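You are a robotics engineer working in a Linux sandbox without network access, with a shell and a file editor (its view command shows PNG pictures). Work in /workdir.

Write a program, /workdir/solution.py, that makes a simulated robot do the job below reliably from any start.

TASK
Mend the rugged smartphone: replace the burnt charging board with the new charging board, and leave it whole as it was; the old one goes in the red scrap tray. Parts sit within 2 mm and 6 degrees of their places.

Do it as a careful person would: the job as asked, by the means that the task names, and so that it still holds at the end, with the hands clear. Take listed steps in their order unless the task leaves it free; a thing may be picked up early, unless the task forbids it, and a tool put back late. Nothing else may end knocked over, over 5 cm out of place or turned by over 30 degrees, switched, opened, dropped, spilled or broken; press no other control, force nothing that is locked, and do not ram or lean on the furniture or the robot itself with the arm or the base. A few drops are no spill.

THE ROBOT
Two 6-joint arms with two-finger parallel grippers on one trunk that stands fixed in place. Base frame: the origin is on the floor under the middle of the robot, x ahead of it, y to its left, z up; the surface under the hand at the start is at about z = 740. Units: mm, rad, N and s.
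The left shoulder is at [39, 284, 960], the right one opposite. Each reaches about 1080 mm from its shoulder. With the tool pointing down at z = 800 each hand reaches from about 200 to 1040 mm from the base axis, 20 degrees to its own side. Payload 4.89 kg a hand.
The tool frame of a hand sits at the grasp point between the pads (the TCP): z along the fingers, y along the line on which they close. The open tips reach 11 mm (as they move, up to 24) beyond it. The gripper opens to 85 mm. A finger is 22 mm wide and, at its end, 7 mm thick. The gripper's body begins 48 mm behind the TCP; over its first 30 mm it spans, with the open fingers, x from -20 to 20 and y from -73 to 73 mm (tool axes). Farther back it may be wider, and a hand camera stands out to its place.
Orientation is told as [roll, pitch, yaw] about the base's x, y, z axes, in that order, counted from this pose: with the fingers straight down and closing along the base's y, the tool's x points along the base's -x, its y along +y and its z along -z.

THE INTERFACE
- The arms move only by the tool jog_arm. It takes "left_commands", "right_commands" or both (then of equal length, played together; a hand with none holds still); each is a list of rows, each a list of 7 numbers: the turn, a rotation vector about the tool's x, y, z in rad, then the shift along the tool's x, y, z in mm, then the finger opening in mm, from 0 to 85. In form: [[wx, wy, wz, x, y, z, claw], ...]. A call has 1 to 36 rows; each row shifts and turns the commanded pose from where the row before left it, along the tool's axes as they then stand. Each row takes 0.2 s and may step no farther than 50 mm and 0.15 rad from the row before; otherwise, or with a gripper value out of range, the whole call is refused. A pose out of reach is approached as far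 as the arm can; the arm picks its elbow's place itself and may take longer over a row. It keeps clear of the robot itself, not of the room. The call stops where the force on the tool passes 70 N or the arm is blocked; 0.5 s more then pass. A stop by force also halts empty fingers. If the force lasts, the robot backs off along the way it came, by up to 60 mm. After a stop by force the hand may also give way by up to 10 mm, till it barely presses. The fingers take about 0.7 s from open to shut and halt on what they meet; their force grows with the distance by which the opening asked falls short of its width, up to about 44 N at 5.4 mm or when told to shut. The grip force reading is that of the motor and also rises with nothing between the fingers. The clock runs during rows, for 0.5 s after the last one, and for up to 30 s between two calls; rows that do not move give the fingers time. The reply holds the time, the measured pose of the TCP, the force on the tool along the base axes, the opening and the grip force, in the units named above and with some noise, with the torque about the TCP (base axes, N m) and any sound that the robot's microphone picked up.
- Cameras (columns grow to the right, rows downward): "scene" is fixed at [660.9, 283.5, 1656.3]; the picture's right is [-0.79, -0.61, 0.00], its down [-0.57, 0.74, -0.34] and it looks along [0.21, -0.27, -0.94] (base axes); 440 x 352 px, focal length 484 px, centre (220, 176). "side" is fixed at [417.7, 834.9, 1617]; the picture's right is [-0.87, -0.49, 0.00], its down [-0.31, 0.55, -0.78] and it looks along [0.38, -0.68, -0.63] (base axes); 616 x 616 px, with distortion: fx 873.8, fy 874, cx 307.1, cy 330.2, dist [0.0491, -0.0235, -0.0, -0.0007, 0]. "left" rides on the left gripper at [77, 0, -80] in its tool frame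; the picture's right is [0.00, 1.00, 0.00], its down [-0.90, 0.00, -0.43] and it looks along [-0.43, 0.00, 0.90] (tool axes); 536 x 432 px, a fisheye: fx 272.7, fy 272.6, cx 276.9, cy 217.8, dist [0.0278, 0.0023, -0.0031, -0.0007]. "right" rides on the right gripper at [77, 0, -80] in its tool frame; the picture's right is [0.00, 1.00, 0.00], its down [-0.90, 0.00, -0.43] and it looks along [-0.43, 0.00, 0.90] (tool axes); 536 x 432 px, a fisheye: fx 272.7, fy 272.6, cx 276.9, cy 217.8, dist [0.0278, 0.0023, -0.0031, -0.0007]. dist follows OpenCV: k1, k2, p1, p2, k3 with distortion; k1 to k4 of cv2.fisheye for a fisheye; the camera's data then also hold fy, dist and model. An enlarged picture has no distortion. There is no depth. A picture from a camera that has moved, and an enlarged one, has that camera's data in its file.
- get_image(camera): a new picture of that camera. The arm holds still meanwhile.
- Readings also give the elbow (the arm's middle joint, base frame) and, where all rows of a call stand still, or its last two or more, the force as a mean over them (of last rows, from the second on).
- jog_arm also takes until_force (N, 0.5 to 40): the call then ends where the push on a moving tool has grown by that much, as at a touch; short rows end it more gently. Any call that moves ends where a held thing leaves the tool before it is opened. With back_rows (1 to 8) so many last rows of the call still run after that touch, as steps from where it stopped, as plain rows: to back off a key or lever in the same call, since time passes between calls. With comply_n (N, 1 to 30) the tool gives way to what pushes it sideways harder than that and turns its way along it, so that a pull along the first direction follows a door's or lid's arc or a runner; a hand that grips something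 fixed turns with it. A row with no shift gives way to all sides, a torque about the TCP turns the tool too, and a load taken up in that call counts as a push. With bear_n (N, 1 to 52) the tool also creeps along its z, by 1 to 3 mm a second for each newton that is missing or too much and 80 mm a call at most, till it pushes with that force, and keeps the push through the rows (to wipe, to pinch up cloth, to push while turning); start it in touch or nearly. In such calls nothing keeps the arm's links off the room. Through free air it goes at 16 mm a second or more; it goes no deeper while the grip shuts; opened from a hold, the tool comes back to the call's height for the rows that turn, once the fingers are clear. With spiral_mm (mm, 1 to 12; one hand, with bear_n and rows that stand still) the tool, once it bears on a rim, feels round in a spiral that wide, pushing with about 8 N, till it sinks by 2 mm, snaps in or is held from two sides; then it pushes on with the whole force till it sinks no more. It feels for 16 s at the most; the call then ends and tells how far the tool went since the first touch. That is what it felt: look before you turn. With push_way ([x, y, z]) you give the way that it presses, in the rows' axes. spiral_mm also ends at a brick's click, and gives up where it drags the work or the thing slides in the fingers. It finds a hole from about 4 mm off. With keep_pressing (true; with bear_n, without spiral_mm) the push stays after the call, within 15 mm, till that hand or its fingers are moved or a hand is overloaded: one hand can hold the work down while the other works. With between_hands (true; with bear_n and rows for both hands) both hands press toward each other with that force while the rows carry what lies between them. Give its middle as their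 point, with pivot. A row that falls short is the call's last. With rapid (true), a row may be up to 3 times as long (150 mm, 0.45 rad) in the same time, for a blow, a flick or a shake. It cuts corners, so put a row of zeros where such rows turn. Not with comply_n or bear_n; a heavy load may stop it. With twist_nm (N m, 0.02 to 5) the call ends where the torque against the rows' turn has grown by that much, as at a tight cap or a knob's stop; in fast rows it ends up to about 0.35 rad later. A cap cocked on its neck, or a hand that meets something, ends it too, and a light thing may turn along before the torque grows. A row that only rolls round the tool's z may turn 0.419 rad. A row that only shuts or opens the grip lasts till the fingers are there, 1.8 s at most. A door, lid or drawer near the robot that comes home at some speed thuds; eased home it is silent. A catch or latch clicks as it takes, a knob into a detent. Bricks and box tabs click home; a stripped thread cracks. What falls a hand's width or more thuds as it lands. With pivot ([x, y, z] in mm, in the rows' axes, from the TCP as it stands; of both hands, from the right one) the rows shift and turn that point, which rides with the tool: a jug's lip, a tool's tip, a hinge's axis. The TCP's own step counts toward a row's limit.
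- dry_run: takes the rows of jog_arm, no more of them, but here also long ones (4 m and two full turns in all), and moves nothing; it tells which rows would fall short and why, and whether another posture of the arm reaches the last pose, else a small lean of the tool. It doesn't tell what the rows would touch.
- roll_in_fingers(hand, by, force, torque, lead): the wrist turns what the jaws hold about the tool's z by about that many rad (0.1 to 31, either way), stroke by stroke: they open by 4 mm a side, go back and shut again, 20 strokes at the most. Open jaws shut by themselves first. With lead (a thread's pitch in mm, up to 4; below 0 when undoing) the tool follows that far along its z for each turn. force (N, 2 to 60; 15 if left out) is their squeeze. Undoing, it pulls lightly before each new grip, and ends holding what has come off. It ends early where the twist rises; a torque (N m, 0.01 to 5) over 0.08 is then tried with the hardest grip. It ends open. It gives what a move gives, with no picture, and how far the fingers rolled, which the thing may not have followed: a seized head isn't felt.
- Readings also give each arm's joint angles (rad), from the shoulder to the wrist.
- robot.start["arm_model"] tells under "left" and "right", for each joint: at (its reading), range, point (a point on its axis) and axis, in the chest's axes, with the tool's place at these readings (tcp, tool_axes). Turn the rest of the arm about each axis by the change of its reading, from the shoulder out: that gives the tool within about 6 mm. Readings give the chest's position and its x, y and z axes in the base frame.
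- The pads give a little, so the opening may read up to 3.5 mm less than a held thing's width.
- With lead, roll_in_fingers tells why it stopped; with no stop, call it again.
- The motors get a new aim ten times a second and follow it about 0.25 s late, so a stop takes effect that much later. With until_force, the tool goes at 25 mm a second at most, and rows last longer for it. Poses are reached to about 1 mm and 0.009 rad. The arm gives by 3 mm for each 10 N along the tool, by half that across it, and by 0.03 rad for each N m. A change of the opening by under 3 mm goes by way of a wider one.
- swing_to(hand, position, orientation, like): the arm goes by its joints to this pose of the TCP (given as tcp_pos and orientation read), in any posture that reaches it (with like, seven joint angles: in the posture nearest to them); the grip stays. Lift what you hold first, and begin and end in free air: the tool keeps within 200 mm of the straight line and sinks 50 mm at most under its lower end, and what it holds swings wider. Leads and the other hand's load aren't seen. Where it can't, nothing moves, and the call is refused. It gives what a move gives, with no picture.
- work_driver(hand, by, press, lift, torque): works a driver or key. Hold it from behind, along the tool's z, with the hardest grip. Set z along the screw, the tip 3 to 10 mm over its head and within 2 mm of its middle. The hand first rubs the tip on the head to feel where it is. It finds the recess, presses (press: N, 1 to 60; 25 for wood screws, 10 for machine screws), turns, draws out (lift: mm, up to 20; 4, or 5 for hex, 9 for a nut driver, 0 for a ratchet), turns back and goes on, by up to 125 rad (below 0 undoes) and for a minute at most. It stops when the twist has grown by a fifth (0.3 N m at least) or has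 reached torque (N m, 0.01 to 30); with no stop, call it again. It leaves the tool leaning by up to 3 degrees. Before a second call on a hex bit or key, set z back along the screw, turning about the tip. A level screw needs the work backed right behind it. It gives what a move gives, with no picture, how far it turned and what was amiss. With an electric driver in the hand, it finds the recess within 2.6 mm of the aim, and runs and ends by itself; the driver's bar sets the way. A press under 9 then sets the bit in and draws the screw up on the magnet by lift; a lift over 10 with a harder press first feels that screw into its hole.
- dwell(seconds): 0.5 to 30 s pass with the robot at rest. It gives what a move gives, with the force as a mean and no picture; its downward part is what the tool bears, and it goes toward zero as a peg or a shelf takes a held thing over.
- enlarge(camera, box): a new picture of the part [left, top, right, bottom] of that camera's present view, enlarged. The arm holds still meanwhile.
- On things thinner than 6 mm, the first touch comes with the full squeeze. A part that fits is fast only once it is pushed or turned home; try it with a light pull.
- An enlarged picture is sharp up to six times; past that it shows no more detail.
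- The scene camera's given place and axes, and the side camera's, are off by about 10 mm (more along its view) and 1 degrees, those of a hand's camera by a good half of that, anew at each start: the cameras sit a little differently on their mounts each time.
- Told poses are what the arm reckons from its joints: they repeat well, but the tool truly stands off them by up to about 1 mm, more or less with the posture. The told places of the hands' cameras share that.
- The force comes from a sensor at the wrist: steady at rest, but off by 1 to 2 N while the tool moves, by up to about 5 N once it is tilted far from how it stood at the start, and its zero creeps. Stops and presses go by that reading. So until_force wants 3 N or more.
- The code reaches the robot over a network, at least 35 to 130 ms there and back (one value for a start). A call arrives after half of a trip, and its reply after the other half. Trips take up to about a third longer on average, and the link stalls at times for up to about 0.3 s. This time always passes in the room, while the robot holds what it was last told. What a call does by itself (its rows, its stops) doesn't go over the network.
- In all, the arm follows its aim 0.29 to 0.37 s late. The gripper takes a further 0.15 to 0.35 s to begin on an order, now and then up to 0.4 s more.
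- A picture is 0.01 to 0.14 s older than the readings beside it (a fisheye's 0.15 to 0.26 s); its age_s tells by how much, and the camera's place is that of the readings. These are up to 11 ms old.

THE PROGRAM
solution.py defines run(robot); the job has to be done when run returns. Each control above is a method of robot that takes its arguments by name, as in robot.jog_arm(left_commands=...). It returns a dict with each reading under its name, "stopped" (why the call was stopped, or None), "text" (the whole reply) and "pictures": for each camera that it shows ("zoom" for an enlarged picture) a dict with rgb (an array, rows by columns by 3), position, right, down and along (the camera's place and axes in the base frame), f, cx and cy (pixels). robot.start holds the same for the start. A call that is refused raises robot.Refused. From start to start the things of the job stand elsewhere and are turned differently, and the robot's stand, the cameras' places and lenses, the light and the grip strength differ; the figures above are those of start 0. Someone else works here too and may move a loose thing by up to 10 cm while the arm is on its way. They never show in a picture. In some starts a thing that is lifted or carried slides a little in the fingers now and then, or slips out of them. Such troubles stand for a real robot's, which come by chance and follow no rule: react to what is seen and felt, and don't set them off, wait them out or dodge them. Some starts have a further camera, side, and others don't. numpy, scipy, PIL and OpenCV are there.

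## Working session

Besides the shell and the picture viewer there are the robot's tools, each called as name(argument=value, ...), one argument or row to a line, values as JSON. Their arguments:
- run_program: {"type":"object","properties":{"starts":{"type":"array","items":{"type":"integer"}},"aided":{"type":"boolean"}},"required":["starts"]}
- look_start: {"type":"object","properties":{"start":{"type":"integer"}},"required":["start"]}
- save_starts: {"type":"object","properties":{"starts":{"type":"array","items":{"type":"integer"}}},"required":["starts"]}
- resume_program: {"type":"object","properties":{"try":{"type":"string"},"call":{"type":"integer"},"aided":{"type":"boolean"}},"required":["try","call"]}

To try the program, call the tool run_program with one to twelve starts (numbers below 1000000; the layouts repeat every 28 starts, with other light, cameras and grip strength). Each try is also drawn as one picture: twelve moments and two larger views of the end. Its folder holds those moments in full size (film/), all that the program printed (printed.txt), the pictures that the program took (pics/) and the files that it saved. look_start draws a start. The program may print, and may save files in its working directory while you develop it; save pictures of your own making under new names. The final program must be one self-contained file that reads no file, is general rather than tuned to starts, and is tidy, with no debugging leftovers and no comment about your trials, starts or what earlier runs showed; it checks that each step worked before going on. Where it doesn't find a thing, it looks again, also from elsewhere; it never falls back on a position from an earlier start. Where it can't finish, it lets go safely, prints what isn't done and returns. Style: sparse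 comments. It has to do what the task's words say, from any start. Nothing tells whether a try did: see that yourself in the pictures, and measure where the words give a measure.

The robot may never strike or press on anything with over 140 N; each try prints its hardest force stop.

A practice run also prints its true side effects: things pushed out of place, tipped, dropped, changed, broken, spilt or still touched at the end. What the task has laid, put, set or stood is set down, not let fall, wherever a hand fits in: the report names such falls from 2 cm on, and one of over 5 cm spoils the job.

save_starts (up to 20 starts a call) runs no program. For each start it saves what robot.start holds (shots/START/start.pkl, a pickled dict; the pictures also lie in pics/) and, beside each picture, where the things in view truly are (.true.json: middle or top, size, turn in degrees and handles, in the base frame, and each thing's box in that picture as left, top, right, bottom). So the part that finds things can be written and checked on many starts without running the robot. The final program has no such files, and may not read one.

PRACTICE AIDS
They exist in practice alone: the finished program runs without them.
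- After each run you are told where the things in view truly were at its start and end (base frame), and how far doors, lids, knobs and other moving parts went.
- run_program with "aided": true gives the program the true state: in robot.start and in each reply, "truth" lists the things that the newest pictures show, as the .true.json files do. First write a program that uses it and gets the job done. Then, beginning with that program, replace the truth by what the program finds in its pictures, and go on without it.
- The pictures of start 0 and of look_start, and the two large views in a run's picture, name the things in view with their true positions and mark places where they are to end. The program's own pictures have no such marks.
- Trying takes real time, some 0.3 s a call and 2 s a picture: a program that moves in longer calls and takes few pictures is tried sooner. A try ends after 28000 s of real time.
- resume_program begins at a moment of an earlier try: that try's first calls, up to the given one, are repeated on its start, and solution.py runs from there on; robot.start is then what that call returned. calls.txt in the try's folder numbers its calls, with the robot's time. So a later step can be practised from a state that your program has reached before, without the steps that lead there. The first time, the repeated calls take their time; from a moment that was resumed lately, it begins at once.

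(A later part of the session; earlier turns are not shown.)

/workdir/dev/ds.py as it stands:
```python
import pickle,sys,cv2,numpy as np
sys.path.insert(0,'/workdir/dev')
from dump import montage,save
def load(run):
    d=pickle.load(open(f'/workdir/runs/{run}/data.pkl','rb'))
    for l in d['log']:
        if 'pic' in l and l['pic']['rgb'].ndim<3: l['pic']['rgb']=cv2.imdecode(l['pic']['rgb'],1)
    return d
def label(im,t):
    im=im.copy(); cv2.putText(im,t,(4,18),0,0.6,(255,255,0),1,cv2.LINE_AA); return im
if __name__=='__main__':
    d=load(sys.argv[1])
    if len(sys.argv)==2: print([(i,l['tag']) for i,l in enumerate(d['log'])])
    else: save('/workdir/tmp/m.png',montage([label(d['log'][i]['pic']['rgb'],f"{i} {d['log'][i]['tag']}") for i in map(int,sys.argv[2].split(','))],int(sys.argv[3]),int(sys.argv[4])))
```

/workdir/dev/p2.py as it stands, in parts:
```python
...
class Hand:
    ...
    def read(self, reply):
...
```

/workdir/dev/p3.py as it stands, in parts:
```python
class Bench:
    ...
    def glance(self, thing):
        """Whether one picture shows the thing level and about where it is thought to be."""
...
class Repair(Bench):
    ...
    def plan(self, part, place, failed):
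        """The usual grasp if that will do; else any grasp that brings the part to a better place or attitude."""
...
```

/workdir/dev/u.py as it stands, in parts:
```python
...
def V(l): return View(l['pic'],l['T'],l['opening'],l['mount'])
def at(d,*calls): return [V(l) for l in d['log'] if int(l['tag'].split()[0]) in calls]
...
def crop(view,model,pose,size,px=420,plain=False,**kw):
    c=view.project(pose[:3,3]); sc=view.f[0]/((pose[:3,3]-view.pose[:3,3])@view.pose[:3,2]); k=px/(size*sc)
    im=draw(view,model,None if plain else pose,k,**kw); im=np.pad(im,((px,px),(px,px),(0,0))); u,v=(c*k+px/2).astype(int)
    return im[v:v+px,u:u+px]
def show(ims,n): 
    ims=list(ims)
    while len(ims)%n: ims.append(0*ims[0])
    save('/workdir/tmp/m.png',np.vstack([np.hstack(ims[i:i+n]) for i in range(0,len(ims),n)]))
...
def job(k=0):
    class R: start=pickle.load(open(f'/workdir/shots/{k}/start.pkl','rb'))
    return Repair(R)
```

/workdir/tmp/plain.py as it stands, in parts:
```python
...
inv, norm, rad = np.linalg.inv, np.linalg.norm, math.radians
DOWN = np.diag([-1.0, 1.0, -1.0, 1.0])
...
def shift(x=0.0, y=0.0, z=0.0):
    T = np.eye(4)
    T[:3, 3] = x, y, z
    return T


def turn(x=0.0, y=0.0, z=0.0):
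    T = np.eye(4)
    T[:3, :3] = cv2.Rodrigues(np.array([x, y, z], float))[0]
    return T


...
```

```bash
cd /workdir; cat > dev/odd.sh <<'EOF'
#!/bin/bash
# odd.sh RUNDIR : only the unusual lines
grep -v "fit F\|> pick\|> deliver\|< deliver\|< bring\|heard: pop\|heard: snap\|force on the tool changed" $1/notes.txt | awk '/> bring/{b=$0; next} /< glance.*True/ && !/!!/{next} /< in_hand/ && !/!!/ {next} /< plan.*w[0-9]+ 1.00/{next} /< pick  G/{next} {if(b){print b; b=""} print}' | cut -c1-${2:-200}
EOF
chmod +x dev/odd.sh; tail -n 1 runs/024_start*/notes.txt | grep -v "^$" | paste - - | cut -c1-70; dev/odd.sh runs/024_start1 | head -50
```

```text
==> runs/024_start1/notes.txt <==	 224  402.8  584  < set_aside    
==> runs/024_start11/notes.txt <==	 391  591.7  834  < bring    
==> runs/024_start13/notes.txt <==	 383  634.0  905  < bring    
==> runs/024_start14/notes.txt <==	 310  617.7  868  < set_aside    
==> runs/024_start17/notes.txt <==	 362  560.2  760  < bring    
==> runs/024_start20/notes.txt <==	 387  611.3  835  < bring    cpu 3.
==> runs/024_start22/notes.txt <==	 213  366.9  497  < set_aside    
==> runs/024_start3/notes.txt <==	 366  605.1  822  < bring    
==> runs/024_start4/notes.txt <==	 235  390.7  529  < set_aside    
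==> runs/024_start5/notes.txt <==	 225  388.3  539  < set_aside    
==> runs/024_start6/notes.txt <==	 354  567.6  780  < bring    
==> runs/024_start9/notes.txt <==	 408  651.5  944  < bring    cpu 3.3
   3    4.8    7  > gauge [841.0 96.0 740.0|0 0 0]
  16   33.7   47  < gauge  True table 739.5 mount [6.11 1.53 1.2 ] [-0.25 -0.35  0.32] [836.7 99.5 739.5|0 0 0] err [-0.3, -0.5, 0.0] true [837.0, 100.0, 763.0] yaw 0.0 tilt 0 (mine 0 0) cpu 1.0
  20   39.7   67  > examine pin block [871.5 -89.7 739.5|0 0 0]
  22   47.8   77    < identify pin block F([871.5 -90.5 738.9|0 0 0] sh0.99 sc81)  err [-0.5, -0.5, -1.1] true [872.0, -90.0, 745.0] yaw 0.0 tilt 0 (mine 0 0) 
  22   47.8   77  < examine  True [871.5 -90.5 738.9|0 0 0] err [-0.5, -0.5, -1.1] true [872.0, -90.0, 745.0] yaw 0.0 tilt 0 (mine 0 0) 
  22   47.8   77  > examine scrap tray [960.7 -68.5 739.5|0 0 -86]
  24   50.3   81    < identify scrap tray F([959.9 -70.0 740.0|0 0 89] sh0.59 sc5)  !!err [-2.1, 0.0, 0.0] true [962.0, -70.0, 744.0] yaw 0.0 tilt None (mine 89 0) 
  24   50.3   81  < examine  True [959.9 -70.0 740.0|0 0 89] !!err [-2.1, 0.0, 0.0] true [962.0, -70.0, 744.0] yaw 0.0 tilt None (mine 89 0) 
  24   50.3   81  > examine cover rest [792.7 343.5 739.5|0 0 0]
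  26   53.8   85    < identify cover rest F([797.0 343.6 738.9|0 0 0] sh0.99 sc64)  err [-0.0, -1.4, -0.6] true [797.0, 345.0, 745.0] yaw 0.0 tilt 0 (mine 0 0) 
  26   53.8   85  < examine  True [797.0 343.6 738.9|0 0 0] err [-0.0, -1.4, -0.6] true [797.0, 345.0, 745.0] yaw 0.0 tilt 0 (mine 0 0) 
  26   53.8   91  > examine new charging board [704.1 1.2 750.5|0 0 19]
  32   69.8  113    < identify new charging board F([705.5 0.6 750.4|0 -1 8] sh0.87 sc63)  err [-0.5, -0.4, -0.1] true [706.0, 1.0, 753.0] yaw 8.0 tilt 0 (mine 8 1) cpu 2.2
  32   69.8  113  < examine  True [705.5 0.6 750.4|0 -1 8] err [-0.5, -0.4, -0.1] true [706.0, 1.0, 753.0] yaw 8.0 tilt 0 (mine 8 1) cpu 2.9
  67  123.6  187  > bring corner guard 3 P(pin block)
  80  141.6  212      < in_hand corner guard 3 G([-4.2 0.0 28.8|-0 -16 -0] w15 1.00) moved [2.3 -0.0 -1.2|0 -2 0] !!err [1.3, -0.6, -2.2] true [873.0, -110.0, 795.0] yaw 0.0 tilt 0 (mine 0 2) 
  85  148.2  223      < in_hand corner guard 3 G([-4.2 -0.1 28.8|-0 -16 -0] w15 1.00) moved [0.0 0.1 -0.0|-0 -0 -0] !!err [1.3, -0.8, -2.6] true [870.0, -110.0, 765.0] yaw 0.0 tilt 3 (mine -0 0) 
  89  153.0  231      < in_hand corner guard 3 G([-4.2 -0.0 28.8|-0 -16 -0] w15 1.00) moved [-0.0 -0.1 0.0|-0 -0 -0] !!err [1.3, -0.6, -2.8] true [870.0, -110.0, 765.0] yaw 0.0 tilt 2 (mine 0 1) 
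  95  160.2  241      < in_hand corner guard 3 G([-4.2 0.1 28.8|-0 -16 -0] w15 1.00) moved [-0.0 -0.2 0.0|-0 -0 -0] !!err [2.0, -0.7, -1.8] true [870.0, -110.0, 764.0] yaw 0.0 tilt 2 (mine -0 0) 
 100  166.2  251      < in_hand corner guard 3 G([-4.2 -0.1 28.8|-0 -16 -0] w15 1.00) moved [0.0 0.2 -0.0|-0 -0 -0] !!err [1.9, 0.1, -2.4] true [869.0, -110.0, 765.0] yaw 0.0 tilt 2 (mine 0 0) 
 106  174.3  260    < glance corner guard 3 False [871.5 -110.7 748.6|0 0 0] err [1.5, -0.7, -0.9] true [870.0, -110.0, 751.0] yaw 0.0 tilt 0 (mine 0 0) 
 106  174.3  260    > examine corner guard 3 [871.5 -110.7 748.6|0 0 0]
 112  187.7  278      < identify corner guard 3 F([869.2 -110.8 748.7|-1 1 89] sh0.99 sc63)  err [-0.8, -0.7, -0.8] true [870.0, -110.0, 751.0] yaw 0.0 tilt 0 (mine 89 1) cpu 1.6
 112  187.7  278    < examine  True [869.2 -110.8 748.7|-1 0 -1] err [-0.8, -0.7, -0.8] true [870.0, -110.0, 751.0] yaw 0.0 tilt 0 (mine -1 1) cpu 1.8
 113  192.8  282      x pick Upset()
 113  192.8  282    > set_aside corner guard 3
 113  192.8  282    < set_aside    
 113  192.8  282    > find corner guard 3 [859.9, -100.4, 774.0]
 117  198.9  295      < identify corner guard 3 F([871.5 -29.8 748.3|-2 -2 89] sh1.00 sc56)  err [0.4, 0.2, -1.2] true [871.0, -30.0, 751.0] yaw -1.0 tilt 0 (mine 89 3) cpu 1.0
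 117  198.9  296      < identify corner guard 3 F([871.1 -70.5 748.4|-3 -2 89] sh1.00 sc57)  err [-0.0, -0.5, -1.1] true [871.0, -70.0, 751.0] yaw -1.0 tilt 0 (mine 89 3) 
 117  198.9  297      < identify corner guard 3 F([869.6 -110.7 748.3|0 0 90] sh1.00 sc56)  err [-0.4, -0.8, -1.2] true [870.0, -110.0, 751.0] yaw 0.0 tilt 0 (mine 90 1) 
 117  198.9  298      < identify corner guard 3 F([869.7 -110.8 748.3|-0 -0 -0] sh1.00 sc57)  err [-0.3, -0.8, -1.2] true [870.0, -110.0, 751.0] yaw 0.0 tilt 0 (mine -0 0) 
 117  198.9  298      > examine corner guard 3 [869.7 -110.8 748.3|-0 -0 -0]
 123  216.1  320        < identify corner guard 3 F([869.3 -110.8 748.6|-1 -0 89] sh1.00 sc76)  err [-0.7, -0.8, -0.9] true [870.0, -110.0, 751.0] yaw 0.0 tilt 0 (mine 89 1) cpu 1.6
 123  216.1  320      < examine  True [869.3 -110.8 748.6|-0 -0 -1] err [-0.7, -0.8, -0.9] true [870.0, -110.0, 751.0] yaw 0.0 tilt 0 (mine -1 1) cpu 1.8
 123  216.1  320    < find   [869.3 -110.8 748.6|-0 -0 -1] err [-0.7, -0.8, -0.9] true [870.0, -110.0, 751.0] yaw 0.0 tilt 0 (mine -1 1) cpu 6.5
 124  221.1  324      x pick Upset()
 124  221.1  324    > set_aside corner guard 3
 124  221.1  324    < set_aside    
 124  221.1  324    > find corner guard 3 [857.7, -98.3, 776.2]
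 128  227.5  334      < identify corner guard 3 F([870.9 -70.5 748.5|-3 -3 89] sh1.00 sc58)  err [-0.2, -0.5, -1.0] true [871.0, -70.0, 751.0] yaw -1.0 tilt 0 (mine 89 3) 
 128  227.5  335      < identify corner guard 3 F([871.3 -29.8 748.1|-1 -1 89] sh1.00 sc58)  err [0.3, 0.2, -1.4] true [871.0, -30.0, 751.0] yaw -1.0 tilt 0 (mine 89 1) 
 128  227.5  336      < identify corner guard 3 F([869.3 -110.7 748.5|0 1 -0] sh1.00 sc57)  err [-0.7, -0.7, -1.0] true [870.0, -110.0, 751.0] yaw 0.0 tilt 0 (mine -0 1) cpu 1.0
 128  227.5  337      < identify corner guard 3 F([869.5 -110.8 748.5|-2 -1 90] sh1.00 sc57)  err [-0.5, -0.8, -1.0] true [870.0, -110.0, 751.0] yaw 0.0 tilt 0 (mine 90 2) 
 132  238.5  351      < identify corner guard 3 F([870.4 -30.1 749.6|-3 -1 88] sh1.00 sc58)  err [-0.6, -0.0, 0.1] true [871.0, -30.0, 751.0] yaw -1.0 tilt 0 (mine 88 2) 
 132  238.5  352      < identify corner guard 3 F([870.0 -70.5 749.6|-3 -1 89] sh1.00 sc57)  err [-1.0, -0.4, 0.1] true [871.0, -70.0, 751.0] yaw -1.0 tilt 0 (mine 89 3) 
 132  238.5  353      < identify corner guard 3 F([868.9 -110.7 749.4|-4 1 90] sh1.00 sc56)  err [-1.2, -0.6, -0.1] true [870.0, -110.0, 751.0] yaw 0.0 tilt 0 (mine 90 4) 
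 144  259.5  380      < identify corner guard 3 F([871.0 -30.0 749.1|0 1 -1] sh1.00 sc51)  err [0.0, 0.0, -0.4] true [871.0, -30.0, 751.0] yaw -1.0 tilt 0 (mine -1 1) 
 144  259.5  381      < identify corner guard 3 F([902.2 122.9 777.1|61 23 -131] sh0.17 sc-22)  !!err [124.3, -0.9, 4.0] true [777.0, 123.0, 774.0] yaw 0.0 tilt 0 (mine -141 51) 
 144  259.5  382      < identify corner guard 3 F([900.6 77.0 776.6|38 17 -112] sh0.16 sc-21)  !!err [29.1, 106.3, 26.8] true [871.0, -30.0, 751.0] yaw -1.0 tilt 0 (mine -117 35) 
```

```bash
cd /workdir; awk '$1>=67 && $1<=113' runs/024_start1/notes.txt | cut -c1-230; cat runs/024_start1/calls.txt | sed -n 108,116p
```

```text
  67  123.6  187      fit F([871.5 -70.8 748.9|0 -0 0] sh1.00 sc29)
  67  123.6  187    < glance corner guard 2 True [871.5 -70.8 748.9|0 -0 0] err [-0.5, -0.8, -0.6] true [872.0, -70.0, 751.0] yaw 0.0 tilt 0 (mine 0 0) 
  67  123.6  187  < bring    
  67  123.6  187  > bring corner guard 3 P(pin block)
  69  126.2  190      fit F([776.5 76.3 771.5|-0 0 0] sh1.00 sc29)
  69  126.2  190    < glance corner guard 3 True [776.5 76.3 771.5|-0 0 0] err [-0.5, -0.7, -1.0] true [777.0, 77.0, 774.0] yaw 0.0 tilt 0 (mine 0 0) 
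  69  126.2  190    < plan corner guard 3 (G([-3.4 0.0 27.3|0 -18 0] w15 1.00) P(pin block) [0.0 0.0 0.0|0 0 0])  
  69  126.2  190    > pick corner guard 3 G([-3.4 0.0 27.3|0 -18 0] w15 1.00)
  77  137.5  203      . None ['heard: pop'] [773.2, 76.1, 805.4] [0.1, 0.2, 0.2] 14.8
  77  137.5  203    < pick  G([-3.2 0.0 27.4|0 -18 0] w15 1.00)  
  77  137.5  203    > deliver corner guard 3 G([-3.2 0.0 27.4|0 -18 0] w15 1.00) P(pin block) [0.0 0.0 0.0|0 0 0]
  79  141.6  210        fit F([871.4 -90.7 738.6|0 0 0] sh0.77 sc60)
  79  141.6  210      < glance pin block True [871.4 -90.7 738.6|0 0 0] err [-0.6, -0.7, -1.4] true [872.0, -90.0, 745.0] yaw 0.0 tilt 0 (mine 0 0) 
  80  141.6  212        fit F([872.1 -110.6 792.8|-0 -0 0] sh0.71 sc10)
  80  141.6  212        fit F([874.4 -110.6 791.3|-0 -2 0] sh0.90 sc19)
  80  141.6  212      < in_hand corner guard 3 G([-4.2 0.0 28.8|-0 -16 -0] w15 1.00) moved [2.3 -0.0 -1.2|0 -2 0] !!err [1.3, -0.6, -2.2] true [873.0, -110.0, 795.0] yaw 0.0 tilt 0 (mine 0 2) 
  83  146.3  219      . the force on the tool changed by as much as was asked; the c  [867.3, -110.5, 781.4] [0.7, 0.0, 0.7] 14.8
  85  148.2  223        fit F([871.3 -110.8 761.0|-0 -0 -0] sh0.88 sc21)
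  85  148.2  223        fit F([871.6 -110.8 760.8|-0 -0 -0] sh0.88 sc21)
  85  148.2  223      < in_hand corner guard 3 G([-4.2 -0.1 28.8|-0 -16 -0] w15 1.00) moved [0.0 0.1 -0.0|-0 -0 -0] !!err [1.3, -0.8, -2.6] true [870.0, -110.0, 765.0] yaw 0.0 tilt 3 (mine -0 0) 
  87  151.1  227      . the force on the tool changed by as much as was asked; the c  [867.5, -110.7, 781.1] [0.4, 0.4, 0.6] 14.8
  89  153.0  231        fit F([871.4 -110.5 761.1|1 -0 0] sh0.90 sc22)
  89  153.0  231        fit F([871.6 -110.5 760.9|1 -0 0] sh0.90 sc23)
  89  153.0  231      < in_hand corner guard 3 G([-4.2 -0.0 28.8|-0 -16 -0] w15 1.00) moved [-0.0 -0.1 0.0|-0 -0 -0] !!err [1.3, -0.6, -2.8] true [870.0, -110.0, 765.0] yaw 0.0 tilt 2 (mine 0 1) 
  93  158.3  237      . the force on the tool changed by as much as was asked; the c  [867.8, -110.8, 779.9] [0.0, 0.4, 0.6] 14.8
  95  160.2  241        fit F([872.0 -110.7 760.3|0 -1 -0] sh0.88 sc20)
  95  160.2  241        fit F([871.9 -110.7 760.4|0 -1 -0] sh0.92 sc21)
  95  160.2  241      < in_hand corner guard 3 G([-4.2 0.1 28.8|-0 -16 -0] w15 1.00) moved [-0.0 -0.2 0.0|-0 -0 -0] !!err [2.0, -0.7, -1.8] true [870.0, -110.0, 764.0] yaw 0.0 tilt 2 (mine -0 0) 
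  98  164.4  246      . the force on the tool changed by as much as was asked; the c  [867.0, -110.5, 780.4] [0.3, 0.3, 0.2] 14.8
 100  166.2  251        fit F([870.9 -109.9 760.6|-0 -0 0] sh0.86 sc19)
 100  166.2  251        fit F([871.0 -109.9 760.5|-0 -1 0] sh0.86 sc19)
 100  166.2  251      < in_hand corner guard 3 G([-4.2 -0.1 28.8|-0 -16 -0] w15 1.00) moved [0.0 0.2 -0.0|-0 -0 -0] !!err [1.9, 0.1, -2.4] true [869.0, -110.0, 765.0] yaw 0.0 tilt 2 (mine 0 0) 
 102  169.6  254      . the force on the tool changed by as much as was asked; the c  [866.9, -110.8, 776.8] [-0.1, -0.1, 0.4] 14.8
 104  172.2  257    < deliver    
 106  174.3  260      fit F([868.9 -111.0 748.6|-0 -0 0] sh1.00 sc27)
 106  174.3  260    < glance corner guard 3 False [871.5 -110.7 748.6|0 0 0] err [1.5, -0.7, -0.9] true [870.0, -110.0, 751.0] yaw 0.0 tilt 0 (mine 0 0) 
 106  174.3  260    > examine corner guard 3 [871.5 -110.7 748.6|0 0 0]
 112  187.7  278      < identify corner guard 3 F([869.2 -110.8 748.7|-1 1 89] sh0.99 sc63)  err [-0.8, -0.7, -0.8] true [870.0, -110.0, 751.0] yaw 0.0 tilt 0 (mine 89 1) cpu 1.6
 112  187.7  278    < examine  True [869.2 -110.8 748.7|-1 0 -1] err [-0.8, -0.7, -0.8] true [870.0, -110.0, 751.0] yaw 0.0 tilt 0 (mine -1 1) cpu 1.8
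 112  187.7  278    < plan corner guard 3 (G([-3.4 0.0 27.3|0 -18 0] w15 1.00) P(pin block) [0.0 0.0 0.0|0 0 0])  
 112  187.7  278    > pick corner guard 3 G([-3.4 0.0 27.3|0 -18 0] w15 1.00)
 113  192.8  282      x pick Upset()
 113  192.8  282    > set_aside corner guard 3
 113  192.8  282    < set_aside    
 113  192.8  282    > find corner guard 3 [859.9, -100.4, 774.0]
108 179.4 s enlarge
109 183.5 s jog_arm
110 183.5 s enlarge
111 187.7 s jog_arm
112 187.7 s enlarge
113 192.8 s jog_arm
114 196.8 s jog_arm
115 196.8 s enlarge
116 198.9 s jog_arm
```

```bash
cd /workdir; awk '/> bring loudspeaker P\(phone/,0' runs/024_start4/notes.txt | cut -c1-230; for k in 5 22; do echo == $k; awk '/> bring burnt/,0' runs/024_start$k/notes.txt | cut -c1-230 | head -50; done
```

```text
 204  334.2  462  > bring loudspeaker P(phone)
 206  341.1  468      fit F([767.0 -47.5 739.0|0 0 0] sh1.00 sc42)
 206  341.1  468    < glance loudspeaker True [767.0 -47.5 739.0|0 0 0] err [-0.0, 0.5, -1.5] true [767.0, -48.0, 743.0] yaw 0.0 tilt 0 (mine 0 0) 
 206  341.1  468    < plan loudspeaker (G([10.7 0.0 24.8|0 0 0] w26 1.00) P(phone) [0.0 0.0 0.0|0 0 0])  
 206  341.1  468    > pick loudspeaker G([10.7 0.0 24.8|0 0 0] w26 1.00)
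 210  348.8  474    < pick  G([11.0 0.0 24.5|0 0 0] w26 1.00)  
 210  348.8  474    > deliver loudspeaker G([11.0 0.0 24.5|0 0 0] w26 1.00) P(phone) [0.0 0.0 0.0|0 0 0]
 212  351.9  479        fit F([733.0 50.4 779.8|-0 -6 -1] sh0.65 sc9)
 212  351.9  479        fit F([734.7 50.5 778.1|-0 -11 -0] sh0.67 sc19)
 212  351.9  479      < in_hand loudspeaker G([13.6 -0.2 22.4|0 11 -0] w26 1.00) moved [1.7 0.1 0.0|-0 -10 0] err [0.2, 0.5, -1.4] true [734.0, 50.0, 782.0] yaw 0.0 tilt 0 (mine -0 11) 
 215  356.2  485      . the force on the tool changed by as much as was asked; the c  [747.3, 50.3, 787.6] [1.3, -0.3, 1.3] 26.1
 217  358.1  489        fit F([732.5 50.2 772.8|0 6 0] sh0.70 sc12)
 217  358.1  489        fit F([731.1 50.2 774.7|0 11 0] sh0.69 sc20)
 217  358.1  489      < in_hand loudspeaker G([11.3 -0.3 26.1|0 5 -0] w26 1.00) moved [0.0 0.2 -2.5|0 5 0] !!err [0.7, 0.2, -3.8] true [732.0, 50.0, 779.0] yaw 0.0 tilt 11 (mine 0 6) 
 223  366.6  499      . the force on the tool changed by as much as was asked; the c  [745.2, 49.9, 787.3] [0.6, 0.2, 1.3] 26.1
 225  369.1  503    < deliver    
 227  371.3  506      fit F([734.1 50.0 763.0|0 -0 -0] sh0.90 sc36)
 227  371.3  506    < glance loudspeaker True [734.1 50.0 763.0|0 -0 -0] !!err [0.1, -0.0, -2.5] true [734.0, 50.0, 768.0] yaw -1.0 tilt 0 (mine -0 0) 
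 227  371.3  506    > examine loudspeaker [734.1 50.0 763.0|0 -0 -0]
 233  384.4  522      < identify loudspeaker F([727.6 51.8 759.6|-1 -43 0] sh0.62 sc18)  !!err [-8.1, 1.9, -6.6] true [734.0, 50.0, 768.0] yaw -1.0 tilt 0 (mine -0 43) 
 233  384.4  522    < examine  True [727.6 51.8 759.6|-1 -43 0] !!err [-8.1, 1.9, -6.6] true [734.0, 50.0, 768.0] yaw -1.0 tilt 0 (mine -0 43) cpu 1.2
 235  390.7  529      < free_spots loudspeaker ([728.6 -46.2 0.0|0 0 0] [728.6 151.8 0.0|0 0 0] [677.6 148.8 0.0|0 0 0])  
 235  390.7  529    < plan loudspeaker   cpu 1.2
 235  390.7  529    x bring Stuck('the fingers cannot get at the loudspeaker')
 235  390.7  529  > set_aside link cable
 235  390.7  529  < set_aside    
== 5
 202  334.9  457  > bring burnt charging board P(scrap tray)
 204  337.7  461      fit F([787.9 99.7 759.7|0 -0 -1] sh0.81 sc27)
 204  337.7  461    < glance burnt charging board True [787.9 99.7 759.7|0 -0 -1] err [-0.1, -0.3, 0.2] true [788.0, 100.0, 762.0] yaw 0.0 tilt 0 (mine -1 0) 
 204  337.7  462    < plan burnt charging board (G([1.5 0.0 26.0|0 -17 0] w26 1.00) P(scrap tray) [0.0 0.0 2.2|0 -11 0])  
 204  337.7  462    > pick burnt charging board G([1.5 0.0 26.0|0 -17 0] w26 1.00)
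 209  345.8  470    < pick  G([1.4 0.0 26.4|0 -17 0] w26 1.00)  
 209  345.8  470    > deliver burnt charging board G([1.4 0.0 26.4|0 -17 0] w26 1.00) P(scrap tray) [0.0 0.0 2.2|0 -11 0]
 211  349.9  476        fit F([948.8 -58.0 739.7|0 0 -0] sh0.16 sc-19)
 211  349.9  476      < glance scrap tray False [948.4 -57.0 739.7|0 0 -0] !!err [-13.6, 13.0, 0.0] true [962.0, -70.0, 744.0] yaw 0.0 tilt None (mine -0 0) 
 211  349.9  476      > find scrap tray [948.4, -57.0, 739.7]
 213  355.5  481        x find Upset()
 213  355.5  481      x deliver Upset()
 213  355.5  481    > set_aside burnt charging board
 213  355.5  481    < set_aside    
 213  355.5  481    > find burnt charging board [822.6, 7.1, 871.6]
 217  359.8  495      < identify burnt charging board F([902.2 80.0 760.0|11 -166 -8] sh0.59 sc-12)  !!err [-47.4, 136.2, 11.6] true [949.0, -56.0, 746.0] yaw -1.0 tilt 0 (mine 7 165) cpu 1.5
 217  359.8  498      < identify burnt charging board F([882.2 65.7 770.6|-69 -68 -70] sh0.72 sc13)  !!err [-66.8, 124.2, 24.7] true [949.0, -56.0, 746.0] yaw -1.0 tilt 0 (mine -91 89) cpu 1.6
 217  359.8  499      < identify burnt charging board F([903.0 83.3 759.4|-36 47 -78] sh0.54 sc-11)  !!err [-44.0, 139.1, 14.9] true [949.0, -56.0, 746.0] yaw -1.0 tilt 0 (mine -78 54) cpu 1.2
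 217  359.8  500      < identify burnt charging board F([905.9 88.6 751.7|-26 41 -140] sh0.45 sc-17)  !!err [-42.0, 143.6, 7.7] true [949.0, -56.0, 746.0] yaw -1.0 tilt 0 (mine -151 37) cpu 1.3
 217  359.8  500      > examine burnt charging board [882.2 65.7 770.6|-69 -68 -70]
 223  380.4  530        < identify burnt charging board F([895.5 76.5 753.7|-121 -123 -22] sh0.53 sc-9)  !!err [-53.3, 133.1, 5.3] true [949.0, -56.0, 746.0] yaw -1.0 tilt 0 (mine -90 164) cpu 2.3
 223  380.4  530      < examine  True [895.5 76.5 753.7|-121 -123 -22] !!err [-53.3, 133.1, 5.3] true [949.0, -56.0, 746.0] yaw -1.0 tilt 0 (mine -90 164) cpu 3.2
 223  380.4  530    < find   [895.5 76.5 753.7|-121 -123 -22] !!err [-53.3, 133.1, 5.3] true [949.0, -56.0, 746.0] yaw -1.0 tilt 0 (mine -90 164) cpu 11.4
 225  388.3  539      < free_spots burnt charging board ([896.5 203.5 0.0|0 0 0] [836.5 11.5 0.0|0 0 0] [929.5 242.5 0.0|0 0 0])  
 225  388.3  539    < plan burnt charging board   cpu 1.1
 225  388.3  539    x bring Stuck('the fingers cannot get at the burnt charging board')
 225  388.3  539  > set_aside link cable
 225  388.3  539  < set_aside    
== 22
 173  277.6  383  > bring burnt charging board P(scrap tray)
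 175  280.5  387      fit F([788.4 99.8 760.4|0 -0 -1] sh0.82 sc29)
 175  280.5  387    < glance burnt charging board True [788.4 99.8 760.4|0 -0 -1] err [0.4, -0.2, 0.9] true [788.0, 100.0, 762.0] yaw 0.0 tilt 0 (mine -1 0) 
 175  280.5  387    < plan burnt charging board (G([1.5 0.0 26.0|0 -17 0] w26 1.00) P(scrap tray) [0.0 0.0 3.3|12 -14 79])  
 175  280.5  387    > pick burnt charging board G([1.5 0.0 26.0|0 -17 0] w26 1.00)
 181  289.6  396    < pick  G([1.2 0.0 26.3|0 -17 0] w26 1.00)  
 181  289.6  396    > deliver burnt charging board G([1.2 0.0 26.3|0 -17 0] w26 1.00) P(scrap tray) [0.0 0.0 3.3|12 -14 79]
 183  293.7  403        fit F([957.5 -70.5 739.8|-0 -0 -90] sh0.37 sc-5)
 183  293.7  403      < glance scrap tray False [961.0 -70.2 740.6|0 0 -90] err [-1.0, -0.2, 0.0] true [962.0, -70.0, 744.0] yaw 0.0 tilt None (mine -90 0) 
 183  293.7  403      > find scrap tray [961.0, -70.2, 740.6]
 185  299.8  408        x find Upset()
 185  299.8  408      x deliver Upset()
 185  299.8  408    > set_aside burnt charging board
 185  299.8  408    < set_aside    
 185  299.8  408    > find burnt charging board [817.7, 2.0, 872.7]
 189  304.1  420      < identify burnt charging board F([898.7 80.7 765.1|-170 -13 12] sh0.67 sc-8)  !!err [-64.7, 151.0, 16.7] true [963.0, -70.0, 746.0] yaw -10.0 tilt 0 (mine -172 168) cpu 1.4
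 189  304.1  421      < identify burnt charging board F([891.7 74.4 770.5|27 -12 106] sh0.46 sc-8)  !!err [-70.7, 143.5, 26.7] true [963.0, -70.0, 746.0] yaw -10.0 tilt 0 (mine 110 26) cpu 1.4
 189  304.1  422      < identify burnt charging board F([789.5 74.7 745.9|-50 32 68] sh0.49 sc-8)  !!err [-173.7, 146.7, 1.3] true [963.0, -70.0, 746.0] yaw -10.0 tilt 0 (mine 82 55) cpu 1.4
 189  304.1  424      < identify burnt charging board F([872.2 69.4 770.7|-48 -53 -81] sh0.55 sc4)  !!err [-90.8, 141.7, 25.8] true [963.0, -70.0, 746.0] yaw -10.0 tilt 0 (mine -90 65) cpu 1.3
 189  304.1  424      > examine burnt charging board [872.2 69.4 770.7|-48 -53 -81]
 195  324.8  446        < identify burnt charging board F([888.1 74.0 763.8|65 -63 71] sh0.51 sc-3)  !!err [-74.9, 141.5, 18.1] true [963.0, -70.0, 746.0] yaw -10.0 tilt 0 (mine 90 83) cpu 2.5
 195  324.8  446      < examine  True [888.1 74.0 763.8|65 -63 71] !!err [-74.9, 141.5, 18.1] true [963.0, -70.0, 746.0] yaw -10.0 tilt 0 (mine 90 83) cpu 3.4
 195  324.8  446    < find   [888.1 74.0 763.8|65 -63 71] !!err [-74.9, 141.5, 18.1] true [963.0, -70.0, 746.0] yaw -10.0 tilt 0 (mine 90 83) cpu 11.6
 197  333.1  454      < free_spots burnt charging board ([811.1 -54.0 0.0|0 0 0] [850.1 15.0 0.0|0 0 0] [748.1 -6.0 0.0|0 0 0])  
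 197  333.1  455    < plan burnt charging board (G([31.3 12.0 1.8|-69 69 -69] w4 0.85) P(mat) [811.1 -54.0 11.0|69 -69 69])  cpu 1.4
 197  333.1  455    > pick burnt charging board G([31.3 12.0 1.8|-69 69 -69] w4 0.85)
 205  346.2  466    < pick    
 205  346.2  466    > examine burnt charging board [888.1 74.0 763.8|65 -63 71]
 211  358.7  489      < identify burnt charging board F([895.1 76.6 756.8|-120 -122 -14] sh0.57 sc-10)  !!err [-67.8, 147.2, 8.4] true [963.0, -70.0, 746.0] yaw -10.0 tilt 0 (mine -89 168) cpu 2.3
 211  358.7  489    < examine  True [895.1 76.6 756.8|-120 -122 -14] !!err [-67.8, 147.2, 8.4] true [963.0, -70.0, 746.0] yaw -10.0 tilt 0 (mine -89 168) cpu 3.2
 213  366.9  497      < free_spots burnt charging board ([812.1 -54.4 0.0|0 0 0] [749.1 -0.4 0.0|0 0 0] [851.1 14.6 0.0|0 0 0])  
 213  366.9  497    < plan burnt charging board   cpu 1.2
 213  366.9  497    x bring Stuck('the fingers cannot get at the burnt charging board')
 213  366.9  497  > set_aside link cable
 213  366.9  497  < set_aside    
```

```bash
cd /workdir; cat > tmp/x.py <<'EOF'
exec(open('/workdir/dev/u.py').read())
j=job()
d=load('024_start1'); v=at(d,80)[0]; G=shift(-3.2,0,27.4)@turn(y=rad(-18))@DOWN; P=v.tool@inv(G)
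ims=[crop(v,j.guards[0].model,P,40,plain=True),crop(v,j.guards[0].model,P,40)]
d=load('024_start4'); v=at(d,212)[0]; G=shift(11,0,24.5)@DOWN; P=v.tool@inv(G)
ims+=[crop(v,j.speaker.model,P,45,gain=2.5)]
ims+=[crop(v,j.speaker.model,shift(734,50,765),45,gain=2.5) for v in at(d,229,231,233)]
show(ims,3)
EOF
python3 tmp/x.py; grep -h "in_hand" runs/024_start*/notes.txt | grep -v "> in" | sed 's/.*in_hand //; s/G(.*moved/moved/; s/true.*yaw/yaw/' | grep "!!\|tilt [2-9]\|tilt [1-9][0-9]\|moved .[0-9.-]* [0-9.-]* -\?[1-9]" | cut -c1-150
```

```text
corner guard 3 moved [2.3 -0.0 -1.2|0 -2 0] !!err [1.3, -0.6, -2.2] yaw 0.0 tilt 0 (mine 0 2) 
corner guard 3 moved [0.0 0.1 -0.0|-0 -0 -0] !!err [1.3, -0.8, -2.6] yaw 0.0 tilt 3 (mine -0 0) 
corner guard 3 moved [-0.0 -0.1 0.0|-0 -0 -0] !!err [1.3, -0.6, -2.8] yaw 0.0 tilt 2 (mine 0 1) 
corner guard 3 moved [-0.0 -0.2 0.0|-0 -0 -0] !!err [2.0, -0.7, -1.8] yaw 0.0 tilt 2 (mine -0 0) 
corner guard 3 moved [0.0 0.2 -0.0|-0 -0 -0] !!err [1.9, 0.1, -2.4] yaw 0.0 tilt 2 (mine 0 0) 
corner guard 3 moved [2.2 0.2 -1.8|-0 -3 0] err [0.7, 0.0, -1.6] yaw 0.0 tilt 0 (mine -0 3) 
corner guard 3 moved [0.0 0.3 0.0|0 -0 -0] err [0.7, 0.2, -1.8] yaw 0.0 tilt 3 (mine -0 0) 
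corner guard 3 moved [-0.0 -0.2 -0.0|0 -0 -0] err [0.4, -0.1, -1.7] yaw 0.0 tilt 3 (mine 0 0) 
burnt charging board moved [0.0 0.5 -0.0|0 -0 0] err [-0.8, 0.2, 0.5] yaw 0.0 tilt 6 (mine 0 6) 
new charging board moved [0.0 0.6 0.0|0 0 0] err [-0.4, 0.5, 0.5] yaw -1.0 tilt 2 (mine -0 0) 
burnt charging board moved [0.0 -0.2 0.0|0 0 0] err [0.4, 0.2, -0.2] yaw -10.0 tilt 11 (mine -11 11) 
new charging board moved [-0.0 0.3 0.0|0 0 0] err [1.5, 0.8, 0.3] yaw -1.0 tilt 2 (mine -1 0) 
new charging board moved [-0.0 -0.2 0.0|0 0 0] err [1.0, 0.4, 0.4] yaw -1.0 tilt 2 (mine -1 0) 
new charging board moved [-0.0 0.0 0.0|0 0 0] err [1.4, 0.7, 0.8] yaw -1.0 tilt 2 (mine -1 0) 
burnt charging board moved [0.0 -0.1 -0.0|0 0 0] err [0.4, -0.6, -0.1] yaw -20.0 tilt 23 (mine -20 23) 
new charging board moved [-0.0 -0.0 0.0|0 0 0] err [0.1, 0.2, 0.1] yaw -1.0 tilt 2 (mine -1 0) 
loudspeaker moved [-0.0 -0.2 -1.3|0 1 0] err [0.3, -0.3, -0.9] yaw 0.0 tilt 0 (mine 0 1) 
loudspeaker moved [0.0 0.2 -2.5|0 5 0] !!err [0.7, 0.2, -3.8] yaw 0.0 tilt 11 (mine 0 6) 
corner guard 1 moved [0.0 -0.3 -2.2|0 0 -0] err [0.2, -0.4, -0.8] yaw 0.0 tilt 0 (mine 0 0) 
back cover moved [0.0 0.2 -2.0|0 -1 -0] err [0.4, -0.3, -0.6] yaw 0.0 tilt 1 (mine -0 1) 
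```

View /workdir/tmp/m.png

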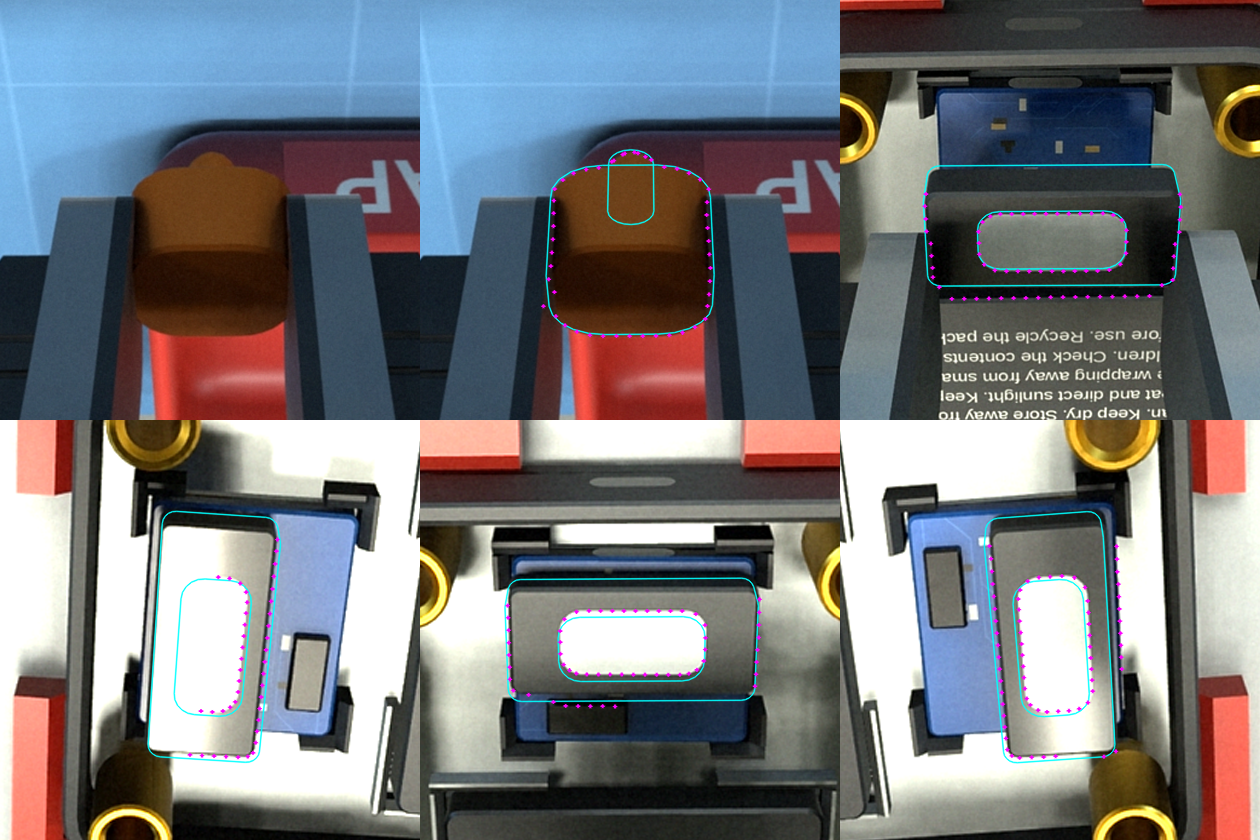

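```bash
cd /workdir; cat > tmp/x.py <<'EOF'
exec(open('/workdir/dev/u.py').read())
j=job(); ims=[]
for k in (5,22,6):
    d=load(f'024_start{k}')
    for l in d['log']:
        if 'examine scrap' in l['tag'] or 'glance scrap' in l['tag']:
            t=[t for t in l['truth'] if t['name']=='red scrap tray'][0]
            P=shift(*t['top'][:2],740)@turn(z=rad(t['yaw']+90))
            ims.append(crop(V(l),j.tray.model,P,170,gain=1.3))
show(ims[:6],3)
EOF
python3 tmp/x.py; cat shots/3/pics/*.true.json | python3 -c "
import sys,re
print(set(re.findall(r'\{[^{}]*\"(?:red )?scrap tray\"[^{}]*\}',sys.stdin.read().replace('\n','').replace('  ',''))))" | cut -c1-600
```

```text
{'{"name": "scrap tray", "centre": [962.0, -120.0, 752.0], "size": [100.0, 75.0, 25.0], "yaw": -90.0, "tilt": 0, "foot_top_z": [740.0, 765.0], "box": [319, 278, 412, 355]}', '{"name": "scrap tray", "centre": [962.0, -120.0, 752.0], "size": [100.0, 75.0, 25.0], "yaw": -90.0, "tilt": 0, "foot_top_z": [740.0, 765.0], "box": [235, 254, 301, 312]}', '{"name": "red scrap tray", "top": [962.0, -120.0, 744.0], "size": [94.0, 69.0], "yaw": -90.0}', '{"name": "scrap tray", "centre": [962.0, -120.0, 752.0], "size": [100.0, 75.0, 25.0], "yaw": -90.0, "tilt": 0, "foot_top_z": [740.0, 765.0], "box": [290, 3
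```

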